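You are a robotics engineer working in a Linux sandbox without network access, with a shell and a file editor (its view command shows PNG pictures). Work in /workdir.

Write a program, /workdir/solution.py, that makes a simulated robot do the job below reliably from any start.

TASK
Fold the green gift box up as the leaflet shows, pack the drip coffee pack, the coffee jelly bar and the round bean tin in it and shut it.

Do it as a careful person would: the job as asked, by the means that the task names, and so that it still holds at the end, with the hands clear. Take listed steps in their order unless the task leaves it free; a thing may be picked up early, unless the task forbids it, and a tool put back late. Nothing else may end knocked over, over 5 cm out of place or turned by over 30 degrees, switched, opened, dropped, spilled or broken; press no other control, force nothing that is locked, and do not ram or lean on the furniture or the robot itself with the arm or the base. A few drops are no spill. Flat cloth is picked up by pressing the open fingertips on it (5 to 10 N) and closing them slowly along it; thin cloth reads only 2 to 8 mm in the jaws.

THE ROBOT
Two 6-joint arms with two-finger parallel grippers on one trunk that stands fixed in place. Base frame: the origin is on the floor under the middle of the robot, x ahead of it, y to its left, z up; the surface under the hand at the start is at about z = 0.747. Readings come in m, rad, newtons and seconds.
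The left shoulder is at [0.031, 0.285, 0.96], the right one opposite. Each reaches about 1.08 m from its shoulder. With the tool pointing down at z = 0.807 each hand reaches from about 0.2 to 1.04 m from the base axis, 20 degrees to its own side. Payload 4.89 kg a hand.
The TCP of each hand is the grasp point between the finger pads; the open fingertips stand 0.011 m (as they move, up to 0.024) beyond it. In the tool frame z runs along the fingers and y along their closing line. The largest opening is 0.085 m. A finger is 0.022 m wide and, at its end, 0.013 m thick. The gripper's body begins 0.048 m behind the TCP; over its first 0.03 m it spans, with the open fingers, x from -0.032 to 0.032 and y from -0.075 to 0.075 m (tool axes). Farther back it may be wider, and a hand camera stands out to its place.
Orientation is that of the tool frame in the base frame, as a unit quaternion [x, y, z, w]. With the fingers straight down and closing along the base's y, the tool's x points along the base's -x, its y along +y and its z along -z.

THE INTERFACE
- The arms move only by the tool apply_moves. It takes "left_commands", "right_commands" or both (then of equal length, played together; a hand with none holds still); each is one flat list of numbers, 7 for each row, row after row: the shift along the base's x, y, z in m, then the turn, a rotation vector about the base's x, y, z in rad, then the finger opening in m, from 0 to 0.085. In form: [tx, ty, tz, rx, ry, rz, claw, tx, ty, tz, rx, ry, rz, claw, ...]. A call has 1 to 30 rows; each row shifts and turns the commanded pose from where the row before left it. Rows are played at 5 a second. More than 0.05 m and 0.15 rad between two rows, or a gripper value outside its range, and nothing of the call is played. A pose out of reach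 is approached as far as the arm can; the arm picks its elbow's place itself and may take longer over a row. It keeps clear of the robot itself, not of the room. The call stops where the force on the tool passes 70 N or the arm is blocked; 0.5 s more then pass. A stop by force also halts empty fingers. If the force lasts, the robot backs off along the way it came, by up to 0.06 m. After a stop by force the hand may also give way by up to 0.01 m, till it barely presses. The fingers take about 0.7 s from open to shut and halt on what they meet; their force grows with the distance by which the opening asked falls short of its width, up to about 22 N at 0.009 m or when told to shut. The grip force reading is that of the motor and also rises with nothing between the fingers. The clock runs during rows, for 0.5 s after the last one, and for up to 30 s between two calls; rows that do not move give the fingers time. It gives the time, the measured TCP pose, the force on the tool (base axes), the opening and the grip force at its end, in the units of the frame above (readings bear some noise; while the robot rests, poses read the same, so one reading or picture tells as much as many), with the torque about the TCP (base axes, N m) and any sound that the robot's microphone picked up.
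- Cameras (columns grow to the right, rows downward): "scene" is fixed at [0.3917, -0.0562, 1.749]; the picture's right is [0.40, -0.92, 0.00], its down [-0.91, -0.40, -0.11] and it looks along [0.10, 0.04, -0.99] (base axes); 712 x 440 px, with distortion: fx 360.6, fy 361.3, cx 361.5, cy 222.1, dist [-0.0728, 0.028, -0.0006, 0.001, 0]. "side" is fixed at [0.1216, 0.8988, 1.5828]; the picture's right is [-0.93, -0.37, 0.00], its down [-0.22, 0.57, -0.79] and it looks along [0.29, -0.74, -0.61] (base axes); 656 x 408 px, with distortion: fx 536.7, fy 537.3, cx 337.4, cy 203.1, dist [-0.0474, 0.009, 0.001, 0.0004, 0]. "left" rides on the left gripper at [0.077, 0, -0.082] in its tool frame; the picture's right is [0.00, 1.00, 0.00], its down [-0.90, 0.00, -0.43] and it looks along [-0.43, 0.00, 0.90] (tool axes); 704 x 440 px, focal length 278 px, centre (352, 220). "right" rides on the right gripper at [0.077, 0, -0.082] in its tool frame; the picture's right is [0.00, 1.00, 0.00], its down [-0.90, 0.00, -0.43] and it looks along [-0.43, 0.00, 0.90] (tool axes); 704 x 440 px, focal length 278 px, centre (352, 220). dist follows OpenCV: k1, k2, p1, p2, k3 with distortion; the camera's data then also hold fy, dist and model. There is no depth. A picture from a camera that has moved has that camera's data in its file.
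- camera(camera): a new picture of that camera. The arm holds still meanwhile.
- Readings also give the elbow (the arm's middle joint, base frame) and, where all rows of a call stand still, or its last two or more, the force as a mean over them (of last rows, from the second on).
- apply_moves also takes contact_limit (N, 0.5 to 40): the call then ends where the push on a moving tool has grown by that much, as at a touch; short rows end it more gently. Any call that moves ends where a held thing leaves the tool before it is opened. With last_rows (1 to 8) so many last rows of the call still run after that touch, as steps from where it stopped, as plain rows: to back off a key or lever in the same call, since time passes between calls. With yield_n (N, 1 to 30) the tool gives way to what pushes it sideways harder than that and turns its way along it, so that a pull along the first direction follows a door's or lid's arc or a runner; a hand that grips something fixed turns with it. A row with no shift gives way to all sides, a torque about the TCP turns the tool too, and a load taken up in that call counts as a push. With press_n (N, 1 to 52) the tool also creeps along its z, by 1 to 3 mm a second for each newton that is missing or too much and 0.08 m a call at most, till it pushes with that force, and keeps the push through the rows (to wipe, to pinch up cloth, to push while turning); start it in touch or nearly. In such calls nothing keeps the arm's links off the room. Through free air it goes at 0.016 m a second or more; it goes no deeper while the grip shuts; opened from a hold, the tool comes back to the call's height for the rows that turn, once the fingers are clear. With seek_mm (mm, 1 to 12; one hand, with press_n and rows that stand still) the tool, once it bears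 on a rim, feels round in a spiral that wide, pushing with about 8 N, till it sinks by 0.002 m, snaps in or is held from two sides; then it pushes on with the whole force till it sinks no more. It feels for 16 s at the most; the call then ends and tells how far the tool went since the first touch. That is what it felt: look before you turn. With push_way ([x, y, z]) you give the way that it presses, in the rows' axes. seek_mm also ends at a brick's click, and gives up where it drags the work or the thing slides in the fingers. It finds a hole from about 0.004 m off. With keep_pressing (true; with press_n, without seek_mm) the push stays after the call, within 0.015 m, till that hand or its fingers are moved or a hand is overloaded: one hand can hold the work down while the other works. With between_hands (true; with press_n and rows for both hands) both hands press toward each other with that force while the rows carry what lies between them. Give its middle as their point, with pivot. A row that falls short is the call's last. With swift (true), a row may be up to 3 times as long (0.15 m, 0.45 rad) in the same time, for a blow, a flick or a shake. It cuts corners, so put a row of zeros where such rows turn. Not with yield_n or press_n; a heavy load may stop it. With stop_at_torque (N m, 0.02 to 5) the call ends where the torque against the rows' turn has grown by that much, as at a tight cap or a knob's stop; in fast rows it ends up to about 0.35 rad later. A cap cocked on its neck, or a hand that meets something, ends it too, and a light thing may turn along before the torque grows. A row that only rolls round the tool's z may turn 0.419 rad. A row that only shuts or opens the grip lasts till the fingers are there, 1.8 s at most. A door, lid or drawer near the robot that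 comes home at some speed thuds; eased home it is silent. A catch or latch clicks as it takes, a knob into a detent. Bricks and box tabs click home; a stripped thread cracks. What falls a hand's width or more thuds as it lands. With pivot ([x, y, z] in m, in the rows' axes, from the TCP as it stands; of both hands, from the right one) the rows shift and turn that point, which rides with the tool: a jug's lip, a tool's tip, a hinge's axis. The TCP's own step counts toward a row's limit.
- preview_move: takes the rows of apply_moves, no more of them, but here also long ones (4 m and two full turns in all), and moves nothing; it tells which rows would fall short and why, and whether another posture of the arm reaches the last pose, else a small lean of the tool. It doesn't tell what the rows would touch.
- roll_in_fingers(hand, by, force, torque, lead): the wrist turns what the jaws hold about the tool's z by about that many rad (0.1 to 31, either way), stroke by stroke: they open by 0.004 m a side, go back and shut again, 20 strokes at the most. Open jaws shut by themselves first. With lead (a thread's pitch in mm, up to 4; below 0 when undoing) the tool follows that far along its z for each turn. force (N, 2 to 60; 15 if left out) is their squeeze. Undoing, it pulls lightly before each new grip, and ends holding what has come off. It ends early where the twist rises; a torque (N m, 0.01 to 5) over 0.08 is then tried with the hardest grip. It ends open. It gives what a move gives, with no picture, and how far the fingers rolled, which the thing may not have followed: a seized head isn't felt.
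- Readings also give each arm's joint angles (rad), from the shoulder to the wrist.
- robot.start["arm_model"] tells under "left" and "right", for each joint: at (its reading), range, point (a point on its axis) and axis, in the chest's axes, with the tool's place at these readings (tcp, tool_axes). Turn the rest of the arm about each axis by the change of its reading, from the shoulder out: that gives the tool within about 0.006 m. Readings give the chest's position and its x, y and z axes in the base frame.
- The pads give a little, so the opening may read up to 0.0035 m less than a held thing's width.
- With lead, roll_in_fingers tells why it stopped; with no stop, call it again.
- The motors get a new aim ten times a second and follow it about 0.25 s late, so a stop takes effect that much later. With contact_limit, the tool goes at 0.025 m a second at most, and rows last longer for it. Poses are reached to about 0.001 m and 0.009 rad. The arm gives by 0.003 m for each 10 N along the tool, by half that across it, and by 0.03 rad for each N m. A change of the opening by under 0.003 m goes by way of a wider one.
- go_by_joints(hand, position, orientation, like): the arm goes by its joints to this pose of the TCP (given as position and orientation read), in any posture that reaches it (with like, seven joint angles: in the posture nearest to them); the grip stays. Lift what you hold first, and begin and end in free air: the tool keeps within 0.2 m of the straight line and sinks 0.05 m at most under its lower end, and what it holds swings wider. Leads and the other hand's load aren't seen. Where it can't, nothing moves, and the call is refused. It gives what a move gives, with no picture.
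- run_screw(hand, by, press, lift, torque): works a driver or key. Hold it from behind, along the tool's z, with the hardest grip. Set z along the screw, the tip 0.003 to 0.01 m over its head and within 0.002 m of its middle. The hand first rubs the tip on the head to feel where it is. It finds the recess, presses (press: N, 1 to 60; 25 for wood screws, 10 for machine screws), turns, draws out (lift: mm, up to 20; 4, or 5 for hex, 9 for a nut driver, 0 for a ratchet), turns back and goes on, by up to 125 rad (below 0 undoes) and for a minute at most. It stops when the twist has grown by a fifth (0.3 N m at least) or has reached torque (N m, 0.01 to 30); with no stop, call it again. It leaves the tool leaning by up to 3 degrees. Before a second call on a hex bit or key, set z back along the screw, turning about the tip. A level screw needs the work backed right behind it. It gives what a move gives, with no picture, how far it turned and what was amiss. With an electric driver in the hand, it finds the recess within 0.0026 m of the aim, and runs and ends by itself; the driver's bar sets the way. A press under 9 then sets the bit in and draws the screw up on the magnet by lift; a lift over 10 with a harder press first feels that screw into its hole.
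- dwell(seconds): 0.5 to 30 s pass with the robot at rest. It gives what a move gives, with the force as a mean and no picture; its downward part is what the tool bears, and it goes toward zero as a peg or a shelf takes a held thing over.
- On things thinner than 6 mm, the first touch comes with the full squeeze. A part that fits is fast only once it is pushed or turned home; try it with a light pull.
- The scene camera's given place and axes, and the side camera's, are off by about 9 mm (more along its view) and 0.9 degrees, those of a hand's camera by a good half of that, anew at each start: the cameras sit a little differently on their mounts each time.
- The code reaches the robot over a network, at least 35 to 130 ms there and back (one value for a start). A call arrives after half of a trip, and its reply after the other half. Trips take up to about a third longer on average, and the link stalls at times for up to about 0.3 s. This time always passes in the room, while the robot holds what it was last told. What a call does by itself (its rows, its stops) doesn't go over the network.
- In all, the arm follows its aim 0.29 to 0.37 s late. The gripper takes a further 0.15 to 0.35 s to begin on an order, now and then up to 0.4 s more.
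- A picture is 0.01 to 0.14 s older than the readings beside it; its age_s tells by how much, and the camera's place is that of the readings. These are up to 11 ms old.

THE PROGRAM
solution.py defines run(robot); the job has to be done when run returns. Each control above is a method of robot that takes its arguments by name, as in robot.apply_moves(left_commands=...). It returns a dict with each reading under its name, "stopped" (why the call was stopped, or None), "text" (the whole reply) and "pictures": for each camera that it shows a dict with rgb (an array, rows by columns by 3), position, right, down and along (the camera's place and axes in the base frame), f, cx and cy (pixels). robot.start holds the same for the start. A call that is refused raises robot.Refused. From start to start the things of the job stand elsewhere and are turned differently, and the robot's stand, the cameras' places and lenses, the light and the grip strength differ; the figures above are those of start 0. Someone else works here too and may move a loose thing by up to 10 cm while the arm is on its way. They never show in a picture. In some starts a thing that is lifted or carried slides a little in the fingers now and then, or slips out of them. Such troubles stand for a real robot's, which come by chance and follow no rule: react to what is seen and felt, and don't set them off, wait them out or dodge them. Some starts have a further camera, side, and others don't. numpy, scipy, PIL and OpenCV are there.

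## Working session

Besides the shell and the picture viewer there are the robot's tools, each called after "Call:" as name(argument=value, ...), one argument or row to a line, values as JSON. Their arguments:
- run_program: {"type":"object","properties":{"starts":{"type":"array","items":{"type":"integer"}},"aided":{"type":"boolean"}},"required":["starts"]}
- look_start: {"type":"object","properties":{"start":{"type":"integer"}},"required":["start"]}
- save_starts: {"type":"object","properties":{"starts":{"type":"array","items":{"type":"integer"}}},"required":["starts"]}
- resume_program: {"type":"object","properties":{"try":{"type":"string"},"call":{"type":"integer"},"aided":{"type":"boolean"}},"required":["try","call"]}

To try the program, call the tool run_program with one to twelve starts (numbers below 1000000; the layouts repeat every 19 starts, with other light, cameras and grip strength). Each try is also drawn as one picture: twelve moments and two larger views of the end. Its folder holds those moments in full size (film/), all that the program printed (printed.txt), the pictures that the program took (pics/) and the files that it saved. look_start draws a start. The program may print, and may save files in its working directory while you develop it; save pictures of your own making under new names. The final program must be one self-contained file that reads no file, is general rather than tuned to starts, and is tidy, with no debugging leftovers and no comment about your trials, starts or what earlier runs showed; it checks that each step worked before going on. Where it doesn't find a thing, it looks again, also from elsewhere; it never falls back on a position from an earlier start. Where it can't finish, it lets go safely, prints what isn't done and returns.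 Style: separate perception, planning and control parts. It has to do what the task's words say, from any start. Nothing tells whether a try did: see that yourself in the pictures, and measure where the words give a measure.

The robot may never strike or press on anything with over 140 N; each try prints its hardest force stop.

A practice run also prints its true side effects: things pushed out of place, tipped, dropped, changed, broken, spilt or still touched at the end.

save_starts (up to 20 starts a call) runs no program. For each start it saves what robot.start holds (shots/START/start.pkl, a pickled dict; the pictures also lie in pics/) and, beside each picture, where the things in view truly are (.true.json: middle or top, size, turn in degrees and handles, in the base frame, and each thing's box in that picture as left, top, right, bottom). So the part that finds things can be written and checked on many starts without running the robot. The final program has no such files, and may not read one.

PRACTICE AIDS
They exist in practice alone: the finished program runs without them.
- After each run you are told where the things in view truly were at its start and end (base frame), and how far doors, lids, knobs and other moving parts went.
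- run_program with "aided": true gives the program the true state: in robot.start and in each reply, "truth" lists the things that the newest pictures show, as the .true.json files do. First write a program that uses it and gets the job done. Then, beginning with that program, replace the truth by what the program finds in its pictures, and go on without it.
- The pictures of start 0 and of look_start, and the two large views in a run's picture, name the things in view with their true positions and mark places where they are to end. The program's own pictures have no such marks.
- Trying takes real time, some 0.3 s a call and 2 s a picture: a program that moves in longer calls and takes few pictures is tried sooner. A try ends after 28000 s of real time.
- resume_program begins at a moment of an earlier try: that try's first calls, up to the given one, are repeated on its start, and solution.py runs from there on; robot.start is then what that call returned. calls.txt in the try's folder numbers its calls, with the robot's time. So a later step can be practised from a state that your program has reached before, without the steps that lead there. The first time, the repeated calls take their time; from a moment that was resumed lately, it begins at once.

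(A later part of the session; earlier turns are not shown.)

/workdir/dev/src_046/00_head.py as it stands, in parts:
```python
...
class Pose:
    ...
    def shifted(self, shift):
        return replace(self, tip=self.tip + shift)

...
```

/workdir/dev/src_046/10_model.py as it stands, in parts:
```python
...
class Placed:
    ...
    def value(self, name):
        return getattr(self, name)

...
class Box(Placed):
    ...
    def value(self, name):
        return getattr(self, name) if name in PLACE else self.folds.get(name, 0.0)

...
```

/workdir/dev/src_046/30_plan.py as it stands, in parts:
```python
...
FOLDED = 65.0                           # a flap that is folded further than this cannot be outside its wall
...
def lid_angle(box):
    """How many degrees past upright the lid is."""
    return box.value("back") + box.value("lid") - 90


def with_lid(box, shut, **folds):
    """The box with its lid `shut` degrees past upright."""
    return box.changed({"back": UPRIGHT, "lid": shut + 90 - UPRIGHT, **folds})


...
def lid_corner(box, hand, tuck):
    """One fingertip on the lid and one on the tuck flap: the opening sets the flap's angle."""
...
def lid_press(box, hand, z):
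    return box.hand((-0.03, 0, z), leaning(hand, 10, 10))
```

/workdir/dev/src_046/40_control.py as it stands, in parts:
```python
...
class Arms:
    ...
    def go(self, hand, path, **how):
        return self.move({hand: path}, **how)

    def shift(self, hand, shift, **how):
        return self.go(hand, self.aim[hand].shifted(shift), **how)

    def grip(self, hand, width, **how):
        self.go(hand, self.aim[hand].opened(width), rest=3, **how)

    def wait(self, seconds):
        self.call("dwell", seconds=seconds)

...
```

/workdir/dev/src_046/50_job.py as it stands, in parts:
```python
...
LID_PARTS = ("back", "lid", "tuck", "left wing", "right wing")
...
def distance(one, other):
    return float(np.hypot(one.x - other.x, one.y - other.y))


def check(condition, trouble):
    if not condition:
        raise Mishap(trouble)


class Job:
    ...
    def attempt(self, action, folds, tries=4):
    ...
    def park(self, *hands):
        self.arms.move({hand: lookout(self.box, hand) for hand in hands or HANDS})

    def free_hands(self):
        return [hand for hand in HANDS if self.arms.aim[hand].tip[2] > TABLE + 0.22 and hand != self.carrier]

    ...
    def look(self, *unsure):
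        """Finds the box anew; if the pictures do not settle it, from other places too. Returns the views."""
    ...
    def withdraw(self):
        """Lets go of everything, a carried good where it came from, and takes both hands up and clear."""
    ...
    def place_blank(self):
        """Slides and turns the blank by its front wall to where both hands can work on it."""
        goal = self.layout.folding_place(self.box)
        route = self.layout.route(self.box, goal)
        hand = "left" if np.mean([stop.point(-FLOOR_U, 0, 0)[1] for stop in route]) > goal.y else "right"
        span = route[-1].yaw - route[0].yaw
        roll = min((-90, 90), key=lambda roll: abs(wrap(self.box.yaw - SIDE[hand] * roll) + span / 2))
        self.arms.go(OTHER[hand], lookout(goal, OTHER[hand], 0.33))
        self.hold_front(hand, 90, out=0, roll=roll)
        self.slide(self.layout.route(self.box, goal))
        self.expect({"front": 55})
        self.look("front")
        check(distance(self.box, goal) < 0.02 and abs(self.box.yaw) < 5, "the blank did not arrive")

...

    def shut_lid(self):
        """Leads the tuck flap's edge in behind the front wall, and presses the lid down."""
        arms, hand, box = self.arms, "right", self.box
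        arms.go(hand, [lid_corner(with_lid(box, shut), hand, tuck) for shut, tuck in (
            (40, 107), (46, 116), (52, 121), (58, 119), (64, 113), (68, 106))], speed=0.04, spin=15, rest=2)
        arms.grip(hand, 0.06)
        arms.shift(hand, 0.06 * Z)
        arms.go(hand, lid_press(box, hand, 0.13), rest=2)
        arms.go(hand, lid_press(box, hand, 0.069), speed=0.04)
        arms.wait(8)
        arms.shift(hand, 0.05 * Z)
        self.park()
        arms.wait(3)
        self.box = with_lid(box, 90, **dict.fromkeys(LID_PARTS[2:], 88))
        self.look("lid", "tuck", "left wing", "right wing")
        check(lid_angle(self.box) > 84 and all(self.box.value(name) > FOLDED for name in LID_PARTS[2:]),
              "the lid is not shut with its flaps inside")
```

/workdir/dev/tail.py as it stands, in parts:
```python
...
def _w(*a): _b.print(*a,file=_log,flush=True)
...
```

```bash
cd /workdir; cat src/30_plan.py src/40_control.py src/60_run.py
```

```text
# ======================================================================================
# Planning: where things go, and the poses of the hands for each fold
# ======================================================================================

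WIDE = 0.085
ARM_ROOT = vec(0.06, 0.42, 0.96)        # the left arm's first axis at shoulder height
ARM_REACH, WRIST = 0.90, 0.266          # from there to the wrist, and from the wrist to the fingertips
FINGERS = np.array([(x, side * y, -z) for x in (-0.011, 0.011) for side in (-1, 1)
                    for y, z in ((0.0065, 0), (0.013, 0.008), (0.013, 0.04))])
UPRIGHT = 89.0                          # the back wall while the lid is worked
AJAR = 34.0                             # the lid while the tuck flap is folded: the wings are just inside the walls
FOLDED = 65.0                           # a flap that is folded further than this cannot be outside its wall


def leaning(hand, out=0.0, back=0.0, roll=0.0):
    """Fingers down, with the hand leaning to its own side and to -u. A roll of 90 has the camera outside."""
    return turn(V, -back) * turn(U, -SIDE[hand] * out) * turn(Z, -SIDE[hand] * roll) * DOWN


def standoff(rot, normal):
    """How far the shut fingertips stay from a panel's middle plane when they touch it on the side `normal`."""
    return float((rot.apply(FINGERS) @ -normal).max()) + HALF_CARD


def within_reach(hand, pose):
    """The pose, leaning toward the shoulder about its fingertips as far as the arm's length asks."""
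    root = ARM_ROOT * vec(1, SIDE[hand], 1)
    for lean in range(0, 31, 2):
        trial = pose.turned(turn(np.cross(Z, root - pose.tip), lean), pose.tip)
        if np.linalg.norm(trial.tip - trial.rot.apply(Z) * WRIST - root) < ARM_REACH:
            break
    return trial


def lookout(place, hand, aside=0.24, ahead=0.0, height=0.27, heading=0.0):
    """A hand clear of the work, with its camera on it."""
    frame = Placed(place.x, place.y)
    return within_reach(hand, frame.hand((ahead, SIDE[hand] * aside, height), turn(Z, heading) * DOWN, WIDE))


# ---- Room on the table

class Layout:
    """The free table top, and where the box and the goods should go on it."""

    def __init__(self, table, blank):
        self.table = table
        band = table[:, np.abs(GRID_Y[0] - blank.y) < 0.25].mean(axis=1)
        self.near = float(GRID_X[np.argmax(band > 0.5), 0])
        self.backdrop = (cv2.dilate(table.astype(np.uint8), disc(0.02)) > 0) | (GRID_X < self.near + 0.05)
        self.blocked = cv2.dilate((~table & (GRID_X > self.near + 0.06)).astype(np.uint8), disc(0.03)) > 0

    def room_for(self, box, wishes):
        """The box, shifted to lie on the free table and near the wished-for places (place, weight)."""
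        half = int(0.3 / CELL)
        shape = stencil(box, half)
        trouble = np.pad(self.blocked + 0.1 * (GRID_X < self.near - 0.03), half).astype(np.float32)
        cost = cv2.matchTemplate(trouble, shape, cv2.TM_CCORR) * CELL ** 2 * 10
        for place, weight in wishes:
            cost += weight * ((GRID_X - place.x) ** 2 + (GRID_Y - place.y) ** 2)
        cell = np.unravel_index(np.argmin(cost), cost.shape)
        return replace(box, x=float(GRID_X[cell]), y=float(GRID_Y[cell]))

    def folding_place(self, box):
        """Square to the robot, near the table's edge, where both hands reach round the open blank."""
        wish = Placed(float(np.clip(0.56, self.near + 0.07, self.near + 0.11)), 0.07)
        return self.room_for(replace(box, yaw=0.0), [(wish, 1.0)])

    def packing_place(self, box):
        """Far enough from the robot's body for hands that lean toward it."""
        return replace(box, x=max(box.x, 0.54), yaw=0.0)

    def route(self, box, goal):
        """The places through which the blank slides and turns to a goal."""
        span, stops = wrap(goal.yaw - box.yaw), [box]
        count = int(abs(span) / 12) + 1
        for step in range(count):
            stop = replace(box, yaw=box.yaw + span * step / count)
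            stops.append(self.room_for(stop, [(goal, 1.0), (stops[-1], 0.5 if step else 2.0)]))
        return stops + [replace(goal, yaw=box.yaw + span)]

    def keep_clear(self, blank):
        """The cells that the blank and the fingers will pass over."""
        goal = self.folding_place(blank)
        zone = np.any([footprint(stop, 0.03) for stop in self.route(blank, goal)], axis=0)
        return zone | ((np.abs(GRID_X - goal.x) < 0.11) & (np.abs(GRID_Y - goal.y) < 0.285))

    def parking_place(self, good, others, zone):
        """The nearest free place for a good outside the zone, with its length along x."""
        taken = np.any([cv2.dilate(zone.astype(np.uint8), disc(0.06)) > 0,
                        cv2.dilate(self.blocked.astype(np.uint8), disc(0.05)) > 0,
                        *[footprint(other, 0.075) for other in others]], axis=0)
        free = ~taken & (GRID_X > max(self.near + 0.07, 0.38)) & (np.hypot(GRID_X, GRID_Y) < 0.97)
        cost = np.where(free, np.hypot(GRID_X - good.x, GRID_Y - good.y), np.inf)
        cell = np.unravel_index(np.argmin(cost), cost.shape)
        return replace(good, x=float(GRID_X[cell]), y=float(GRID_Y[cell]), yaw=0.0) if free.any() else None


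# ---- The front and the back wall

LIFT_V = 0.035                          # beside the notch in the front wall's edge


def floor_hold(box, hand, v):
    """A fingertip on the floor, in line with the other hand's push on the front wall and leaning away from it."""
    away = unit(box.way(0.6, 0, 0) + SIDE[hand] * V)
    rot = turn(np.cross(Z, away), 32) * DOWN
    return Pose(box.point(0.032, v, HALF_CARD + standoff(rot, Z)), rot)


def edge_finger(box, v, u, z, back=0.0):
    """The shut fingers in front of the front wall, with their leading edge at (u, z)."""
    rot = turn(V, -back) * DOWN
    return box.hand(vec(u, v, z) + rot.apply(0.011 * U), rot)


def edge_ramp(box, v, top):
    """Pushes against the flat wall's edge and rises with it. The finger gains on the edge's arc all the way, so
    the blank slides a little under the holding hand and the push that carries the edge up never slackens."""
    length = FRONT_U - FLOOR_U
    gains = {-0.004: 0.0045, 0.004: 0.007, 0.012: 0.008, 0.02: 0.009, 0.031: 0.0105, 0.042: 0.011}
    return [edge_finger(box, v, gain - FLOOR_U - np.sqrt(length ** 2 - z ** 2), z)
            for z, gain in gains.items() if z <= top]


def wall_push(box, v):
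    """From under the lifted edge until the front wall is past upright."""
    arc = ((0.075, 4, 0), (0.064, 4, 0), (0.057, 12, 3), (0.057, 25, 7), (0.057, 38, 11), (0.055, 52, 15),
           (0.048, 68, 15), (0.045, 85, 15), (0.045, 100, 15))
    return [edge_finger(box, v, -FLOOR_U - radius * cos(angle), radius * sin(angle), back)
            for radius, angle, back in arc]


def front_grip(box, hand, wall, floor=0.0, width=0.0, height=0.03, out=30, roll=-90):
    """The fingers astride the front wall, which is folded by `wall` on a floor tipped up by `floor`."""
    radius = 2 * FLOOR_U + 0.002 * min(1, floor / 30)
    crease = vec(FLOOR_U - radius * cos(floor), SIDE[hand] * 0.035, radius * sin(floor) + HALF_CARD)
    tilt = floor + wall - 90
    return box.hand(crease + turn(V, tilt).apply(Z) * height, leaning(hand, out, -tilt, roll), width)


def carried(pose, start, stop):
    """The pose of a hand that holds a thing, once the thing has gone from one place to another."""
    return pose.turned(turn(Z, stop.yaw - start.yaw), start.centre).shifted(stop.centre - start.centre)


def lid_hold(box, hand):
    rot = leaning(hand, 45, -12, -90)
    return box.hand((0.215, SIDE[hand] * 0.055, 0.0095), rot)


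def floor_flip(box, hand):
    """Carries the floor over the back crease. The hand stays nearly upright, the front wall giving way."""
    return [front_grip(box, hand, 90 - floor + np.clip(floor - 100, 0, 20), floor)
            for floor in (0, 10, 20, 30, 45, 60, 75, 90, 105, 120, 130, 136)]


# ---- The ears and the side walls

def ear_sweep(box, hand, wall):
    """A finger that sweeps one wall's ear from flat to well past its fold. The back ear is met with the hand
    rolled, to stay clear of the lid's wing."""
    s, end = SIDE[hand], 1 if wall == "back" else -1
    if wall == "front":
        stages = [(angle, 15, 0, 0, 0.024) for angle in (-25, 0, 22, 45, 67, 90, 112, 135)]
    else:
        stages = [(-15, 43, 0, 90, 0.04), (0, 40, 0, 90, 0.034), (22, 40, 5, 75, 0.026), (45, 38, 12, 50, 0.022),
                  (67, 32, 20, 25, 0.022), (90, 25, 25, 5, 0.022), (112, 18, 25, 0, 0.022), (135, 15, 25, 0, 0.022)]
    fold = box.value(wall)
    upward, inward = vec(end * cos(fold), 0, sin(fold)), vec(-end * sin(fold), 0, cos(fold))
    poses = []
    for angle, out, back, roll, height in stages:
        rot = leaning(hand, out, back, roll)
        along, behind = s * V * cos(angle) + inward * sin(angle), s * V * sin(angle) - inward * cos(angle)
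        point = vec(end * FLOOR_U, s * EAR_V, HALF_CARD) + upward * height + along * 0.036
        poses.append(box.hand(point + behind * standoff(rot, behind), rot))
    return poses


def strip_finger(box, hand, radius, angle, out=45):
    """A finger under a side strip, on an arc about its crease."""
    rot = leaning(hand, out, 0, -90)
    return box.hand(vec(0, SIDE[hand] * (FLOOR_V + radius * cos(angle)), radius * sin(angle)) - rot.apply(0.011 * U), rot)


def ear_press(box, hand, u, z):
    """The open fingers over the top edges of the two ears of one side."""
    return box.hand((u, SIDE[hand] * 0.093, z), leaning(hand, 12, 0, 90), 0.068)


def roll_finger(box, hand, v, z, width=0.042):
    """The open hand that rolls a side strip over the ears, by the place of its inner finger."""
    return box.hand((-0.006, SIDE[hand] * v, z), leaning(hand, 0, 8), width, finger=-SIDE[hand] * V)


def rim_press(box, hand, z):
    return box.hand((0, SIDE[hand] * 0.088, z), leaning(hand, 15, 12))


# ---- The goods

# Each good's v where it is set down, which leaves the hand room between the walls, and where it is to end.
SLOTS = {DRIP: (0.011, 0.051), JELLY: (-0.022, -0.059), TIN: (-0.009, -0.009)}
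BETWEEN = 0.014                         # the tin is let go at this level, with the fingers just over its neighbours


def good_grip(good, hand, height=0.0, heading=0.0, width=0.0):
    """The fingers across a good, `height` over the grasp; of the headings that fit, the one nearest `heading`."""
    kind = good.kind
    yaw = heading if kind.is_round else heading + wrap(good.yaw - heading, 180)
    depth = 0.01 if kind.is_round else 0.015
    pose = Placed(good.x, good.y, yaw).hand((0, 0, kind.height - depth + height), DOWN, kind.width)
    return within_reach(hand, pose).opened(width)


def in_box(box, kind, v):
    return Good(*box.point(0, v, 0)[:2], box.yaw, kind)


def is_in_box(good, box):
    u, v, _ = box.local(good.centre)
    return abs(u) < FLOOR_U and abs(v) < FLOOR_V


def is_in_place(good, box):
    """Whether a good in the box is square and far enough toward its end to leave room for the tin."""
    end = SLOTS[good.kind][1]
    short = np.sign(end) * (end - box.local(good.centre)[1])
    return good.kind is TIN or (short < 0.004 and abs(wrap(good.yaw - box.yaw, 180)) < 6)


def over_box(box, v):
    """The hand's camera right over the front wall, where it sees all of the floor."""
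    return box.hand((0.02, v, 0.165), DOWN)


def good_pusher(box, kind, v, above=0.0):
    """The flat back of a fingertip against a good at v, on the side away from the good's end of the box."""
    behind = -np.sign(SLOTS[kind][1]) * (kind.width / 2 + 0.0113)
    return box.hand((0, v + behind, kind.height - 0.007 + above), DOWN)


# ---- The lid

def lid_angle(box):
    """How many degrees past upright the lid is."""
    return box.value("back") + box.value("lid") - 90


def with_lid(box, shut, **folds):
    """The box with its lid `shut` degrees past upright."""
    return box.changed({"back": UPRIGHT, "lid": shut + 90 - UPRIGHT, **folds})


def wing_fork(box, hand, wing, width, away=0.0, aside=0.0):
    """The fingers astride a wing from the lid's far end; `away` draws the hand back and `aside` outward."""
    s = SIDE[hand]
    rot, shift = box.changed({f"{hand} wing": wing}).frames()[f"{hand} wing"]
    fingers = facing(vec(-cos(5), -s * sin(5), 0), s * V)
    middle = rot @ vec(0.199 + away, s * 0.1155, 0) + shift
    return box.hand(middle + s * aside * V, Rotation.from_matrix(rot) * fingers, width)


def lid_clamp(box, hand, away):
    """From the side, one finger on the lid and one under its folded wing; `away` draws the hand back."""
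    s = SIDE[hand]
    rot, shift = box.frames()["lid"]
    fingers = Rotation.from_matrix(rot) * facing(vec(-1, -s, 0), vec(-1, s, 0))
    middle = rot @ vec(LID_U + 0.061, s * 0.065, WING_DEPTH / 2 - HALF_CARD) + shift
    return box.hand(middle - fingers.apply(away * Z), fingers, WING_DEPTH).opened(WIDE)


def tuck_finger(box, hand, tuck, radius=0.04, back=20, gap=0.0):
    """The front finger of the open hand on the outside of the tuck flap."""
    rot = leaning(hand, 10, back, 90)
    flap, shift = box.changed({"tuck": tuck}).frames()["tuck"]
    outside, closing = -flap[:, 2], rot.apply(V)
    corner = min(0, -np.sign(closing @ U) * 0.0065 * closing @ outside) - 0.011 * abs(rot.apply(U) @ outside)
    point = flap @ vec(TUCK_U + radius, SIDE[hand] * 0.01, 0) + shift + outside * (HALF_CARD + gap - corner)
    return box.hand(point, rot, 0.05, finger=-U)


def lid_corner(box, hand, tuck):
    """One fingertip on the lid and one on the tuck flap: the opening sets the flap's angle."""
    frames = box.changed({"tuck": tuck}).frames()
    on_tuck, on_lid = (frames[name][0] @ vec(TUCK_U + u, 0, -HALF_CARD) + frames[name][1]
                       for name, u in (("tuck", 0.036), ("lid", -0.036)))
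    fingers = np.cross(V, on_lid - on_tuck)
    return box.hand((on_tuck + on_lid) / 2, facing(fingers, SIDE[hand] * V), float(np.linalg.norm(on_lid - on_tuck)))


def lid_press(box, hand, z):
    return box.hand((-0.03, 0, z), leaning(hand, 10, 10))


# ======================================================================================
# Control
# ======================================================================================

ROW_TIME, MOST_ROWS = 0.2, 30


class Mishap(Exception):
    """A move, a grip or a look did not go as planned; the step may be tried again."""


class Arms:
    """Moves the hands through poses, and keeps track of what they were last told and what they felt."""

    def __init__(self, robot):
        self.robot, self.reading, self.clicks = robot, robot.start, 0
        self.aim = {hand: self.measured(hand).opened(min(WIDE, self.width(hand))) for hand in HANDS}

    def measured(self, hand):
        rot = Rotation.from_quat(self.reading[f"{hand}_orientation"])
        return Pose(np.array(self.reading[f"{hand}_position"]) + rot.apply(TIP * Z), rot, self.width(hand))

    def width(self, hand):
        return max(0.0, float(self.reading[f"{hand}_width"]))

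    def call(self, control, **arguments):
        try:
            self.reading = getattr(self.robot, control)(**arguments)
        except self.robot.Refused as refusal:
            raise Mishap(f"{control} was refused: {refusal}") from refusal
        self.clicks += sum(line.count("click") for line in self.reading["text"].splitlines() if "heard" in line)

    def rows(self, paths, speed, spin):
        """The paths cut into rows of poses, in step with each other and led by the present aims."""
        rows = [{hand: self.aim[hand] for hand in paths}]
        for goals in zip(*paths.values()):
            starts, goals = rows[-1], dict(zip(paths, goals))
            time = max(max(np.linalg.norm(goals[hand].tip - starts[hand].tip) / speed,
                           np.degrees((goals[hand].rot * starts[hand].rot.inv()).magnitude()) / spin) for hand in paths)
            count = max(1, int(np.ceil(time / ROW_TIME - 1e-6)))
            rows += [{hand: starts[hand].toward(goals[hand], (i + 1) / count) for hand in paths} for i in range(count)]
        return rows

    def play(self, rows, options):
        commands = {f"{hand}_commands": [float(number) for last, row in zip(rows, rows[1:]) for number in (
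            *(row[hand].tcp - last[hand].tcp), *(row[hand].rot * last[hand].rot.inv()).as_rotvec(), row[hand].width)]
            for hand in rows[0]}
        self.call("apply_moves", **commands, **options)
        stopped, fell_short = self.reading["stopped"], "out of reach" in self.reading["text"]
        for hand, pose in rows[-1].items():
            on_course = not (stopped or fell_short or "press_n" in options)
            self.aim[hand] = pose if on_course else self.measured(hand).opened(pose.width)
        if fell_short and any(np.linalg.norm(pose.tcp - self.aim[hand].tcp) > 0.004 for hand, pose in rows[-1].items()):
            raise Mishap("a pose was out of reach")
        return stopped

    def move(self, paths, speed=0.22, spin=40, rest=0, carrying=False, **options):
        """Moves the hands, each to a pose or through a list of poses. Returns whether a touch ended the move."""
        paths = {hand: path if isinstance(path, list) else [path] for hand, path in paths.items()}
        rows = self.rows({hand: path + path[-1:] * rest for hand, path in paths.items()}, speed, spin)
        while len(rows) > 1:
            stopped = self.play(rows[:MOST_ROWS + 1], options)
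            if not stopped:
                rows = rows[MOST_ROWS:]
            elif "as much as was asked" in stopped:
                return True
            elif "left the tool" in stopped and not carrying:
                # Card that slides out from between the fingers ends the call too: go on with the rest.
                played = int(re.search(r"row (\d+)", stopped).group(1))
                rest_of_rows = rows[min(played + 1, len(rows) - 1):]
                rows = self.rows({hand: [row[hand] for row in rest_of_rows] for hand in paths}, speed, spin)
            else:
                raise Mishap(stopped.split(";")[0])
        return False

    def go(self, hand, path, **how):
        return self.move({hand: path}, **how)

    def shift(self, hand, shift, **how):
        return self.go(hand, self.aim[hand].shifted(shift), **how)

    def grip(self, hand, width, **how):
        self.go(hand, self.aim[hand].opened(width), rest=3, **how)

    def wait(self, seconds):
        self.call("dwell", seconds=seconds)

    def press(self, hand, force, keep=False, rest=6):
        """Presses straight down from where the hand is."""
        self.go(hand, self.aim[hand], rest=rest, press_n=force, push_way=[0, 0, -1], keep_pressing=keep)

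    def hold_down(self, hand, pose, force):
        """Sets a fingertip down from just above a pose and keeps it pressing."""
        self.go(hand, pose.shifted(0.012 * Z))
        self.go(hand, pose.shifted(0.002 * Z), speed=0.05)
        self.press(hand, force, keep=True)

    def lift_off(self, hand, shift=0.03 * Z):
        """Ends a press. The push lingers in the robot's own aim, so that is set anew in free air."""
        self.shift(hand, shift)
        pose = self.measured(hand).opened(self.aim[hand].width)
        self.call("go_by_joints", hand=hand, position=pose.tcp.tolist(), orientation=pose.rot.as_quat().tolist(),
                  like=list(self.reading[f"{hand}_joint angles"]))
        self.aim[hand] = pose


def run(robot):
    job = Job(robot)
    steps = job.steps()
    for done, (what, action, folds) in enumerate(steps):
        try:
            job.attempt(action, folds)
        except Mishap as mishap:
            with suppress(Mishap):
                job.withdraw()
            print(f"Could not {what}: {mishap}.")
            print("Not done: " + "; ".join(what for what, _, _ in steps[done:]) + ".")
            return
    print("The box is folded, packed and shut.")
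```

```bash
cd /workdir; G=1 dev/st.sh 046_start9 12 60; echo; G=1 dev/st.sh 046_start17 3 60; cat dev/build.sh dev/s.sh dev/st.sh; cat dev/tail.py
```

```text
#### 046_start9
320 find_inside:1462 L[0,-1,0]w0.2 
LOOK 323 ag0.91 d0.2 e(1.5,-0.2,-0.3) lbe=79/90
GOOD 323 coffee none
324 park:1080 L[1,0,0]w84.9 R[0,0,0]w84.8 
GOOD 327 coffee (822,296,3) q0.81 e(7.0,0.0,4)
328 pick:1199 L[0,0,0]w84.9 
GOOD 329 coffee (818,297,0) q0.96 e(2.5,1.0,1)
330 pick:1199 L[0,0,0]w84.9 cof=(820,245,11,-1,0)
GOOD 331 coffee (823,242,-1) q0.81 e(2.0,6.0,0)
332 pick:1205 L[0,0,0]w84.9 cof=(823,221,11,-1,0)
333 pick:1199 L[-1,0,0]w84.9 
GOOD 334 coffee (826,222,-1) q0.95 e(3.0,1.0,0)
335 pick:1199 L[0,0,0]w84.9 
GOOD 336 coffee (825,222,-1) q0.93 e(1.5,1.0,0)
337 pick:1210 L[0,0,0]w72.6 
338 pick:1211 L[0,-1,0]w72.6 
339 pick:1213 L[0,1,2]w51.2 
340 carry:1223 L[0,0,0]w51.2 cof=(822,223,122,-1,0)
341 carry:1223 L[0,0,1]w0.0 x=643 li=1 cof=(757,242,11,-1,0)
>> heard: thud
>> stopped in row 6 (left hand): the held thing left the tool; the commanded pose is now the measured one
!! Trying again: stopped in row 6 (left hand): the held thing left the tool.
342 withdraw:1127 L[0,0,-1]w0.0 
343 withdraw:1127 L[0,0,0]w0.0 
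344 withdraw:1128 L[-1,-1,0]w0.0 
345 park:1080 L[0,-1,0]w85.3 R[1,0,0]w84.8 
LOOK 348 ag0.90 d0.2 e(1.4,-1.0,0.1) lfe=83/90 lbe=82/90
349 find_inside:1462 L[0,0,0]w0.0 
LOOK 352 ag0.92 d0.2 e(1.6,-1.0,-0.4) lfe=83/90 lbe=78/90
GOOD 352 coffee none
353 park:1080 L[0,0,-1]w84.7 R[-1,0,0]w84.8 
GOOD 356 coffee (760,240,-0) q0.86 e(3.0,-2.0,0)
357 pick:1199 L[0,0,0]w84.7 
GOOD 358 coffee (760,242,-1) q0.95 e(3.0,0.0,0)
359 pick:1199 L[-1,0,-1]w85.2 
GOOD 360 coffee (762,242,-0) q0.90 e(5.0,0.0,0)
361 pick:1210 L[0,0,-1]w71.8 
362 pick:1211 L[0,0,0]w71.8 
363 pick:1213 L[0,0,3]w50.9 
364 carry:1223 L[0,0,-2]w50.9 cof=(756,242,119,0,0)
365 carry:1223 L[1,0,0]w50.9 cof=(612,293,121,2,0)
LOOK 368 ag0.89 d0.2 e(1.0,-1.2,-0.0) lfe=82/90 lbe=80/90
369 carry:1223 L[0,1,-1]w50.9 cof=(640,82,88,2,0)
370 put_down:1230 L[0,0,0]w50.9 cof=(641,83,13,2,0)
371 put_down:1234 L[-1,0,0]w57.3 
372 put_down:1235 L[0,0,-1]w57.3 
373 put_down:1236 L[0,0,0]w57.3 
374 find_inside:1462 L[1,-1,0]w0.0 
LOOK 377 ag0.92 d0.2 e(1.8,-0.9,-0.4) lfe=82/90 rb=94/88 lbe=78/90
GOOD 377 coffee (643,84,2) q0.83 e(2.0,1.0,0)
378 push:1480 L[0,0,0]w0.0 
379 push:1481 L[0,-1,0]w0.0 
380 push:1482 L[0,0,0]w0.0 cof=(641,121,13,2,0)
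381 push:1483 L[0,0,0]w0.0 
382 find_inside:1462 L[0,-1,0]w0.0 
LOOK 385 ag0.91 d0.2 e(1.8,-0.3,-0.2) lfe=80/90 rb=95/88 lbe=80/90
GOOD 385 coffee (642,121,2) q0.78 e(1.0,0.0,0)
386 park:1080 L[0,-1,0]w85.3 
== 13 pack the coffee jelly bar call 386 real 818s

#### 046_start17
122 place_blank:1298 L[1,-1,-1]w85.3 
123 close_in:1108 R[0,0,0]w60.3 
LOOK 126 ag0.99 d0.3 e(0.3,0.3,-0.2) 
127 hold_front:1141 R[0,0,0]w60.3 
128 hold_front:1142 R[2,1,9]w2.0 x=624 y=82 fr=69
129 hold_front:1144 R[-1,-1,3]w2.0 x=619 fr=90
LOOK 132 ag0.97 d0.3 e(-0.2,-0.2,0.2) 
133 slide:1308 R[2,-1,3]w2.0 x=561 y=69 yaw=0
134 let_front_go:1155 R[0,1,1]w39.9 x=580 fr=52
135 let_front_go:1156 R[0,0,0]w39.9 
136 let_front_go:1157 R[0,0,0]w39.9 
137 park:1080 R[-1,0,-1]w85.1 
138 park:1080 L[0,0,0]w85.3 R[0,0,0]w85.1 
LOOK 141 ag1.00 d0.2 e(0.1,-0.8,0.0) fr=52/52
!! Trying again: the blank did not arrive.
142 park:1080 L[0,0,1]w85.3 R[0,0,-1]w85.1 
LOOK 145 ag0.99 d0.2 e(0.1,-0.7,0.1) fr=52/52
146 place_blank:1298 L[0,0,1]w85.3 
147 close_in:1108 R[0,-1,1]w60.1 
LOOK 150 ag0.98 d0.3 e(-0.0,-0.2,-0.1) 
151 hold_front:1141 R[0,1,0]w60.1 
152 hold_front:1142 R[2,0,8]w1.9 x=583 fr=69
153 hold_front:1144 R[0,-1,0]w1.9 x=579 fr=90
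LOOK 156 ag0.93 d0.3 e(0.4,-0.1,-0.2) 
157 slide:1308 R[0,0,2]w1.9 x=560
158 let_front_go:1155 R[0,1,0]w40.1 x=579 fr=52
159 let_front_go:1156 R[0,0,0]w40.1 
160 let_front_go:1157 R[0,-1,0]w40.1 
161 park:1080 R[1,1,0]w84.9 
162 park:1080 L[0,0,0]w85.3 R[1,0,-1]w84.9 
LOOK 165 ag1.00 d0.2 e(0.2,-0.1,0.1) fr=52/52
== 4 fold the front and back walls call 165 real 266s
#!/bin/bash
# build.sh final | build.sh "stop=3,tries=2" | build.sh "stop=9" RUN STEP
cd /workdir; cat src/*.py > solution.py
[ "$1" = final ] && exit 0
X=""
if [ -n "$2" ]; then f=$(ls -d /workdir/runs/$2*/ | head -1)state$3.pkl; c=$(python3 -c "import pickle;print(pickle.load(open('$f','rb'))['call'])"); X="state='$f',call=$c,"; echo "resume $(basename $(dirname $f)) call $c"; fi
printf "\n\nCFG=dict($X$1)\n" >> solution.py; cat dev/tail.py >> solution.py
python3 -m pyflakes solution.py 2>/dev/null | grep -v redefin | head
#!/bin/bash
# s.sh RUN : summary
for d in /workdir/runs/$1*/; do echo "#### $(basename $d)"; grep -E "^(==|!!|   >>|Trace|\w*Error)|none|FAR" $d/log.txt | grep -vE "hardest|left the tool|heard: click|GOOD.*none" | cut -c1-${W:-170} | awk '/^==/{printf "%s%s@%s ",(p?"":""),$2,$(NF-2);p=1;next}{if(p)print "";p=0;print}'; echo; done
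#!/bin/bash
# st.sh RUN_startN STEP [lines] : one step's log, goods hidden unless G=1
d=$(ls -d /workdir/runs/$1*/|head -1); echo "#### $(basename $d)"
sed -n "/^== $2 /,/^== $(($2+1)) /p" $d/log.txt | sed -E 's/<[a-z_]+:[0-9]+//; s/^ +//; s/ [0-9]+s / /; s/look:[0-9]+ //' | { [ -z "$G" ] && sed -E 's/ (cof|jel|bea)=\([^)]*\)//g' || cat; } | head -${3:-60} | tail -n +${4:-2} | cut -c1-${W:-140}
# ---------------------------------------------------------------- development tail
import builtins as _b, sys as _sys, pickle as _pk, os as _os, traceback as _tb, time as _time, json as _json
_log=open('log.txt','a')
def print(*a): _b.print('!!',*a,file=_log,flush=True)
def _w(*a): _b.print(*a,file=_log,flush=True)
_T={}; _N=[CFG.get('call',0)]; _last=['']
def _short(n):
    n=n.replace('green gift box','').strip()
    return {'':'floor','front wall':'front','back wall':'back','tuck flap':'tuck'}.get(n,n.replace('lid wing','wing').replace('outer wall','outer').replace('wall top','bridge').replace('inner wall','inner'))
def _ab(n): return ''.join(w[0] for w in n.split()) if ' ' in n else n[:2]
def _note(r):
    for t in r.get('truth') or []: _T[_short(t['name'])]=t
def _truebox():
    if 'floor' not in _T: return None
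    f=_T['floor']; yaw=f['yaw']+90
    for a,b in(('left outer','right outer'),):
        if a in _T and b in _T:
            d=np.array(_T[a]['pivot'])-_T[b]['pivot']; y=np.degrees(np.arctan2(-d[0],d[1]))
            if abs(wrap(y-yaw))<0.7: yaw=y
    return Box(f['centre'][0],f['centre'][1],wrap(yaw),{n:t['now'] for n,t in _T.items() if n in PANELS and 'now' in t})
def _where():
    f=_sys._getframe(2); out=[]
    while f:
        if isinstance(f.f_locals.get('self'),Job) and f.f_code.co_name not in('attempt','<lambda>'): out.append(f'{f.f_code.co_name}:{f.f_lineno}')
        f=f.f_back
    return '<'.join(out[:2])
_prev={}
class _Spy:
    def __init__(s,robot): s.r=robot; s.start=robot.start; s.Refused=robot.Refused; _note(robot.start)
    def __getattr__(s,name):
        def f(**k):
            _N[0]+=1; r=getattr(s.r,name)(**k); _note(r)
            if name=='camera':
                p=r['pictures'][k['camera']]; p['_n']=_N[0]; return r
            hs=[h for h in HANDS if h+'_commands' in k or k.get('hand')==h]
            line=f"  {_N[0]} {r['t']:.0f}s {_where()} "+' '.join(f"{h[0].upper()}{np.round(r[h+'_force']).astype(int).tolist()}w{r[h+'_width']*1e3:.1f}".replace(' ','') for h in hs)
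            b=_truebox()
            if b is not None:
                now={'x':round(b.x*1e3),'y':round(b.y*1e3),'yaw':round(b.yaw),'tilt':_T['floor'].get('tilt',0),**{_ab(n):round(a) for n,a in b.folds.items()}}
                for kd in GOODS:
                    if kd.name in _T: t=_T[kd.name]; now[kd.name.split()[-2][:3]]=(*[round(x*1e3) for x in t['centre'][:2]],round(t['centre'][2]*1e3-747),round(t['yaw']),t.get('tilt',0))
                ch={n:a for n,a in now.items() if n not in _prev or np.abs(np.subtract(a,_prev[n])).max()>=2}; _prev.update(ch)
                line+=' '+' '.join(f'{n}={a}'.replace(' ','') for n,a in ch.items())
            _w(line)
            for l in r['text'].split('\n'):
                if l.split(':')[0].split('_')[0] not in('t','left','right','chest position','chest axes','stops so far') and 'joints allow' not in l and 'as much as was asked' not in l and l!=_last[0]:
                    _w('   >>',l[:260])
                    if 'hardest' in l: _last[0]=l
            return r
        return f
_fit=fit_box
def fit_box(views,box,unsure,far=False):
    t0=_time.time(); out=_fit(views,box,unsure,far); b=out[0]; t=_truebox()
    line=f"LOOK {_N[0]} {_where()} {'FAR ' if far else ''}ag{out[1]:.2f} d{out[2]*1e3:.1f} "
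    if t is not None:
        e=t.local(b.centre)*1e3; line+=f"e({e[0]:.1f},{e[1]:.1f},{wrap(b.yaw-t.yaw):.1f}) "+' '.join(f"{_ab(n)}={b.value(n):.0f}/{a:.0f}" for n,a in t.folds.items() if n in unsure or abs(b.value(n)-a)>6)
    else: line+=f"({b.x*1e3:.0f},{b.y*1e3:.0f},{b.yaw:.1f}) "+' '.join(f"{_ab(n)}={b.value(n):.0f}" for n in unsure)
    _w(line)
    with open('looks.jsonl','a') as f: f.write(_json.dumps(dict(call=_N[0],where=_where(),pics=[(v._n,v.name,v.mount.tolist()) for v in views],prior=vars(box),unsure=unsure,far=far,got=vars(b),true=t and vars(t)),default=float)+'\n')
    return out
_vi=View.__init__
def _vinit(s,name,picture,mount): _vi(s,name,picture,mount); s._n=picture.get('_n',0)
View.__init__=_vinit
_fg=find_good
def find_good(views,kind,region,*a):
    g=_fg(views,kind,region,*a); t=_T.get(kind.name)
    line=f"GOOD {_N[0]} {kind.name.split()[-2]} "
    if g is None: line+='none'
    else: line+=f"({g.x*1e3:.0f},{g.y*1e3:.0f},{g.yaw:.0f}) q{fit_good(views,g)[1]:.2f}"+(f" e({(g.x-t['centre'][0])*1e3:.1f},{(g.y-t['centre'][1])*1e3:.1f},{0 if kind.is_round else wrap(g.yaw-t['yaw'],180):.0f})" if t else '')
    _w(line); return g
_cal=Eyes.calibrate
def _calibrate(s,views):
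    b=_cal(s,views); t=_truebox()
    _w('CAL',b and (round(b.x,4),round(b.y,4),round(b.yaw,2)),b and t and (np.round(t.local(b.centre)*1e3,1)[:2].tolist(),round(wrap(b.yaw-t.yaw),2)),[(v._n,v.name[0]) for v in views]); return b
Eyes.calibrate=_calibrate
def run(robot):
    job=Job(_Spy(robot)); first=0; t0=_time.time()
    if 'state' in CFG:
        st=_pk.load(open(CFG['state'],'rb')); first=st['step']; job.eyes.mounts=st['mounts']; job.holder=st['holder']; _T.update(st['truth'])
        job.box=Box(**st['box']); job.layout=Layout(st['table'],Placed(0,st['y0'])); job.arms.aim={h:Pose(t,Rotation.from_quat(q),w) for h,(t,q,w) in st['aim'].items()}; y0=st['y0']
    if 'exp' in CFG:
        try: exec(open('/workdir/dev/'+CFG['exp']+'.py').read(),{**globals(),'job':job,'arms':job.arms})
        except Exception: _w('!! CRASH',_tb.format_exc())
        return
    steps=job.steps()
    for i,(what,action,folds) in list(enumerate(steps))[first:CFG.get('stop',99)]:
        _w(f'== {i} {what} call {_N[0]} real {_time.time()-t0:.0f}s')
        if i:
            if i==1: y0=job.box.y
            _pk.dump(dict(step=i,call=_N[0],mounts=job.eyes.mounts,holder=job.holder,truth=_T,box=vars(job.box),table=job.layout.table,y0=y0,aim={h:(p.tip,p.rot.as_quat(),p.width) for h,p in job.arms.aim.items()}),open(f'state{i}.pkl','wb'))
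        try: job.attempt(action,folds,CFG.get('tries',4))
        except Mishap as m:
            _w('!! FAILED',what,m); _b.print('FAILED',what)
            with suppress(Mishap): job.withdraw()
            return
        except Exception: _w('!! CRASH',_tb.format_exc()); _b.print('CRASH',what); return
    _w(f'== end call {_N[0]} real {_time.time()-t0:.0f}s'); _b.print('END')
```

```bash
cd /workdir; python3 - <<'E'
p='src/50_job.py'; s=open(p).read()
s=s.replace('check(distance(self.box, goal) < 0.02 and abs(self.box.yaw) < 5, "the blank did not arrive")','check(distance(self.box, goal) < 0.03 and abs(self.box.yaw) < 5, "the blank did not arrive")')
old=s[s.index('    def shut_lid(self):'):]
new='''    def lead_tuck_in(self, hand):
        """Swings the tuck flap's edge over the front wall and down behind it while the lid comes forward."""
        arms, box = self.arms, self.box
        if hand in self.free_hands():
            above = lid_corner(box, hand, min(box.value("tuck"), 85))
            arms.go(hand, [above.shifted(above.rot.apply(-away * Z)) for away in (0.08, 0.03)])
            arms.go(hand, above, speed=0.05)
        stops = ((40, 107), (46, 116), (52, 121), (58, 119), (64, 113), (68, 106))
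        arms.go(hand, [lid_corner(with_lid(box, shut), hand, tuck) for shut, tuck in stops if shut > lid_angle(box) - 6],
                speed=0.04, spin=15, rest=2)
        arms.grip(hand, 0.06)
        arms.shift(hand, 0.06 * Z)

    def shut_lid(self):
        """Presses the lid down once its tuck flap is in. Only a flap that is inside keeps it from springing up."""
        arms, hand, box = self.arms, "right", self.box
        if lid_angle(box) < 68:
            self.lead_tuck_in(hand)
        arms.go(hand, lid_press(box, hand, 0.13), rest=2)
        arms.go(hand, lid_press(box, hand, 0.069), speed=0.04)
        arms.wait(8)
        arms.shift(hand, 0.05 * Z)
        self.park()
        arms.wait(3)
        self.box = with_lid(box, 90, **dict.fromkeys(LID_PARTS[2:], 88))
        self.look("lid", "tuck", "left wing", "right wing")
        check(lid_angle(self.box) > 80 and all(self.box.value(name) > FOLDED for name in LID_PARTS[2:]),
              "the lid is not shut with its flaps inside")
'''
s=s.replace(old,new); open(p,'w').write(s)
E
cat > dev/e1.py <<'E'
job.withdraw(); arms.wait(10); job.look(*LID_PARTS)
job.attempt(job.shut_lid, LID_PARTS, 2)
_w('== end')
E
for s in 9 12 16 17; do dev/st.sh 046_start$s 16 30; done; dev/build.sh "exp='e1'" 046_start12 16
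```

```text
#### 046_start9
496 shut_lid:1566 R[1,0,2]w45.3 li=68 lw=89 rw=89 tu=103
497 shut_lid:1568 R[-1,0,0]w59.9 
498 shut_lid:1569 R[0,-1,0]w59.9 
499 shut_lid:1570 R[1,0,0]w0.0 
500 shut_lid:1571 R[-2,0,1]w0.0 li=90 tu=89
501 shut_lid:1572  
502 shut_lid:1573 R[0,0,0]w0.0 
503 park:1080 L[0,-1,1]w85.2 R[0,0,0]w85.2 
504 shut_lid:1575  
LOOK 507 ag0.87 d0.3 e(3.0,-1.2,-0.4) lfe=83/90 rb=97/88 lb=95/88 li=97/90 lw=88/89 rw=88/89 tu=84/89
== end call 507 real 1048s
#### 046_start12
463 shut_lid:1566 R[-1,0,2]w44.7 y=70 li=66 lw=89 rw=89 tu=105
464 shut_lid:1568 R[1,0,0]w60.4 
465 shut_lid:1569 R[0,1,1]w60.4 
466 shut_lid:1570 R[-1,0,0]w0.0 
467 shut_lid:1571 R[-1,1,1]w0.0 li=89 tu=91
468 shut_lid:1572  
469 shut_lid:1573 R[0,-1,-1]w0.0 
470 park:1080 L[0,0,-1]w85.1 R[0,0,1]w85.4 
471 shut_lid:1575  
LOOK 474 ag0.92 d0.2 e(0.9,-0.9,-0.3) lfe=81/90 li=85/89 lw=88/89 rw=88/89 tu=92/91
== end call 474 real 945s
#### 046_start16
481 shut_lid:1566 R[1,0,1]w45.0 rw=89 li=68 lw=89 tu=105
482 shut_lid:1568 R[0,0,0]w60.9 tu=102
483 shut_lid:1569 R[0,0,0]w60.9 
484 shut_lid:1570 R[-1,1,0]w0.0 
485 shut_lid:1571 R[0,0,1]w0.0 li=90 tu=89
486 shut_lid:1572  
487 shut_lid:1573 R[1,0,0]w0.0 
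488 park:1080 L[0,-1,0]w84.8 R[0,0,1]w85.4 
489 shut_lid:1575  
LOOK 492 ag0.93 d0.2 e(2.3,-0.5,-0.8) lfe=79/90 rw=88/89 lbe=81/90 li=85/90 lw=88/89 tu=94/89
== end call 492 real 970s
#### 046_start17
507 shut_lid:1566 R[0,1,2]w45.2 y=72 li=66 lw=89 rw=89 tu=105
508 shut_lid:1568 R[-1,0,-1]w60.1 tu=103
509 shut_lid:1569 R[1,0,0]w60.1 
510 shut_lid:1570 R[0,0,0]w0.0 
511 shut_lid:1571 R[-2,0,1]w0.0 li=89 tu=91
512 shut_lid:1572  
513 shut_lid:1573 R[0,-1,0]w0.0 
514 park:1080 L[1,0,0]w85.2 R[0,0,-1]w85.4 
515 shut_lid:1575  
LOOK 518 ag0.81 d0.2 e(1.3,-0.4,-0.4) li=85/89 lw=88/89 rw=88/89 tu=92/91
== end call 518 real 1075s
resume 046_start12 call 462
```

Call:
resume_program(
  try="046_start12",
  call=462,
  aided=true,
)

```text
start 12: the program ran to its end; ended at 770 s after 40 calls; force stops 0; side effects: none; picture: runs/047_start12/film.png
truly, at the start (base frame, m): green gift box middle [0.662, 0.08, 0.748], turned -96.0 degrees; drip coffee pack middle [0.75, 0.351, 0.758], turned -55.0 degrees; green gift box inside top [0.666, 0.08, 0.749], turned -96.0 degrees; coffee jelly bar middle [0.854, 0.253, 0.757], turned 98.0 degrees; round bean tin middle [0.706, -0.396, 0.758], turned 154.0 degrees; green gift box left front ear middle [0.588, 0.202, 0.748], turned to -0.0 degrees (shut 90.0, open 0.0); green gift box right inner wall middle [0.642, -0.11, 0.748], turned to 0.0 degrees (shut 90.0, open 0.0); green gift box left inner wall middle [0.683, 0.27, 0.748], turned to 0.0 degrees (shut 90.0, open 0.0); green gift box left wall top middle [0.679, 0.236, 0.748], turned to 0.0 degrees (shut 90.0, open 0.0); green gift box right wall top middle [0.645, -0.076, 0.748], turned to 0.0 degrees (shut 90.0, open 0.0); green gift box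 left outer wall middle [0.675, 0.202, 0.748], turned to -0.0 degrees (shut 90.0, open 0.0); green gift box right outer wall middle [0.649, -0.042, 0.748], turned to -0.0 degrees (shut 90.0, open 0.0); green gift box right back ear middle [0.736, -0.042, 0.748], turned to 0.0 degrees (shut 90.0, open 0.0); green gift box front wall middle [0.575, 0.089, 0.748], turned to 0.0 degrees (shut 90.0, open 0.0); green gift box right front ear middle [0.564, -0.023, 0.748], turned to -0.0 degrees (shut 90.0, open 0.0); green gift box left back ear middle [0.76, 0.183, 0.748], turned to 0.0 degrees (shut 90.0, open 0.0)
truly, at the end (base frame, m): green gift box middle [0.627, 0.065, 0.748], turned -100.0 degrees; drip coffee pack middle [0.633, 0.112, 0.76], turned -11.0 degrees; green gift box inside top [0.631, 0.064, 0.749], turned -100.0 degrees; coffee jelly bar middle [0.615, 0.004, 0.759], turned 170.0 degrees; green gift box right wall top middle [0.612, -0.022, 0.812], turned to 84.5 degrees (shut 90.0, open 0.0); green gift box left wall top middle [0.642, 0.152, 0.812], turned to 84.7 degrees (shut 90.0, open 0.0); green gift box left lid wing middle [0.635, 0.148, 0.806], turned to 88.7 degrees (shut 90.0, open 0.0); green gift box right lid wing middle [0.607, -0.016, 0.806], turned to 88.7 degrees (shut 90.0, open 0.0); green gift box right outer wall middle [0.611, -0.025, 0.78], turned to 89.6 degrees (shut 90.0, open 0.0); green gift box right back ear middle [0.642, -0.028, 0.778], turned to 89.5 degrees (shut 90.0, open 0.0); green gift box left outer wall middle [0.642, 0.155, 0.78], turned to 89.6 degrees (shut 90.0, open 0.0); green gift box right inner wall middle [0.612, -0.02, 0.781], turned to 94.8 degrees (shut 90.0, open 0.0); green gift box left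 front ear middle [0.612, 0.158, 0.778], turned to 89.5 degrees (shut 90.0, open 0.0); green gift box left inner wall middle [0.642, 0.15, 0.781], turned to 94.7 degrees (shut 90.0, open 0.0); green gift box right front ear middle [0.581, -0.017, 0.778], turned to 89.5 degrees (shut 90.0, open 0.0); green gift box left back ear middle [0.672, 0.147, 0.778], turned to 89.5 degrees (shut 90.0, open 0.0)
truly, parts that move: green gift box left front ear turns from 90 (shut) to 0 (open) degrees: -0 at the start, -0 to 136 on the way, 89.5 at the end; green gift box right inner wall turns from 90 (shut) to 0 (open) degrees: 0 at the start, 0 to 99.8 on the way, 94.8 at the end; green gift box left inner wall turns from 90 (shut) to 0 (open) degrees: 0 at the start, 0 to 107.3 on the way, 94.7 at the end; green gift box left wall top turns from 90 (shut) to 0 (open) degrees: 0 at the start, 0 to 102.9 on the way, 84.7 at the end; green gift box right wall top turns from 90 (shut) to 0 (open) degrees: 0 at the start, 0 to 91.8 on the way, 84.5 at the end; green gift box left outer wall turns from 90 (shut) to 0 (open) degrees: -0 at the start, -0.5 to 92.8 on the way, 89.6 at the end; green gift box right outer wall turns from 90 (shut) to 0 (open) degrees: -0 at the start, -0.4 to 91.3 on the way, 89.6 at the end; green gift box right back ear turns from 90 (shut) to 0 (open) degrees: 0 at the start, 0 to 138.5 on the way, 89.5 at the end
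```

```bash
cd /workdir; cat runs/047_start12/log.txt | cut -c1-200 | sed -E 's/ (cof|jel|bea)=\([^)]*\)//g'
```

```text
  463 689s withdraw:1126 R[0,1,0]w65.3 x=611 y=69 yaw=-5 tilt=0 tu=88 li=91 rw=87 lw=87 rb=84 fr=84 lb=82 ri=95 ba=91 rfe=90 ro=90 lfe=90 lo=90 rbe=90 lbe=90
  464 690s withdraw:1127 R[0,-1,0]w64.5 tu=83
  465 691s withdraw:1127 R[1,0,0]w64.5 
  466 692s withdraw:1128 R[0,0,-1]w64.5 
  467 696s park:1080<withdraw:1131 L[0,0,0]w85.2 R[0,0,0]w85.1 li=98
  468 706s   
LOOK 471 look:1098 ag0.90 d0.3 e(1.6,0.1,-0.3) tu=82/83 li=35/35 rw=96/87 lw=79/87 rb=94/84 lb=89/82 ba=92/91 lfe=82/90 li=88/98
  472 712s lead_tuck_in:1568<shut_lid:1580 R[0,0,-1]w55.7 
  473 713s lead_tuck_in:1569<shut_lid:1580 R[1,0,0]w55.7 
  474 718s lead_tuck_in:1571<shut_lid:1580 R[-1,-1,1]w45.7 tu=110 rw=89 lw=89
  475 720s lead_tuck_in:1573<shut_lid:1580 R[-1,0,0]w60.4 tu=102
  476 721s lead_tuck_in:1574<shut_lid:1580 R[0,0,0]w60.4 tu=83
  477 724s shut_lid:1581 R[0,0,1]w0.1 x=614 yaw=-7
  478 727s shut_lid:1582 R[-1,0,5]w0.1 x=627 y=65 yaw=-10 tu=66 fr=91 lb=84
  479 735s shut_lid:1583  tu=64
  480 736s shut_lid:1584 R[0,0,1]w0.1 tu=67
  481 738s park:1080<shut_lid:1585 L[0,0,0]w85.2 R[1,0,0]w84.5 li=95
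  482 742s shut_lid:1586  
LOOK 485 look:1098<shut_lid:1588 ag0.92 d0.3 e(0.9,-0.2,-0.1) tu=66/67 li=71/71 rw=89/89 lw=89/89 rb=94/85 fr=78/91 rfe=81/90 lfe=81/90 li=88/95
!! Trying again: the lid is not shut with its flaps inside.
  486 745s park:1080<withdraw:1131 L[1,0,0]w85.2 R[0,0,-1]w84.5 
LOOK 489 look:1098 ag0.92 d0.3 e(1.9,-0.3,-0.2) tu=66/67 li=70/71 rw=90/89 lw=90/89 rb=94/85 fr=78/91 ba=92/90 rfe=80/90 lfe=80/90 li=88/95
  490 749s shut_lid:1581 R[0,-1,0]w0.0 
  491 751s shut_lid:1582 R[-2,0,4]w0.0 
  492 760s shut_lid:1583  tu=62
  493 761s shut_lid:1584 R[0,0,1]w0.0 tu=67
  494 763s park:1080<shut_lid:1585 L[1,0,0]w85.2 R[0,0,1]w84.7 
  495 767s shut_lid:1586  
LOOK 498 look:1098<shut_lid:1588 ag0.92 d0.3 e(1.1,-0.0,-0.2) tu=66/67 li=71/71 rw=89/89 lw=89/89 rb=94/84 fr=79/91 rfe=80/90 lfe=81/90 li=88/95
!! Trying again: the lid is not shut with its flaps inside.
  499 770s park:1080<withdraw:1131 L[0,0,1]w85.2 R[0,0,0]w84.7 
LOOK 502 look:1098 ag0.93 d0.3 e(0.9,-0.1,-0.1) tu=66/67 li=72/71 rw=90/89 lw=90/89 rb=94/84 fr=79/91 ba=92/91 rfe=80/90 lfe=81/90 li=88/95
!! CRASH Traceback (most recent call last):
  File "solution.py", line 1688, in run
    try: exec(open('/workdir/dev/'+CFG['exp']+'.py').read(),{**globals(),'job':job,'arms':job.arms})
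         ~~~~^^^^^^^^^^^^^^^^^^^^^^^^^^^^^^^^^^^^^^^^^^^^^^^^^^^^^^^^^^^^^^^^^^^^^^^^^^^^^^^^^^^^^^^
  File "<string>", line 2, in <module>
  File "solution.py", line 1075, in attempt
    raise Mishap("it failed at every try")
<run_path>.Mishap: it failed at every try
```

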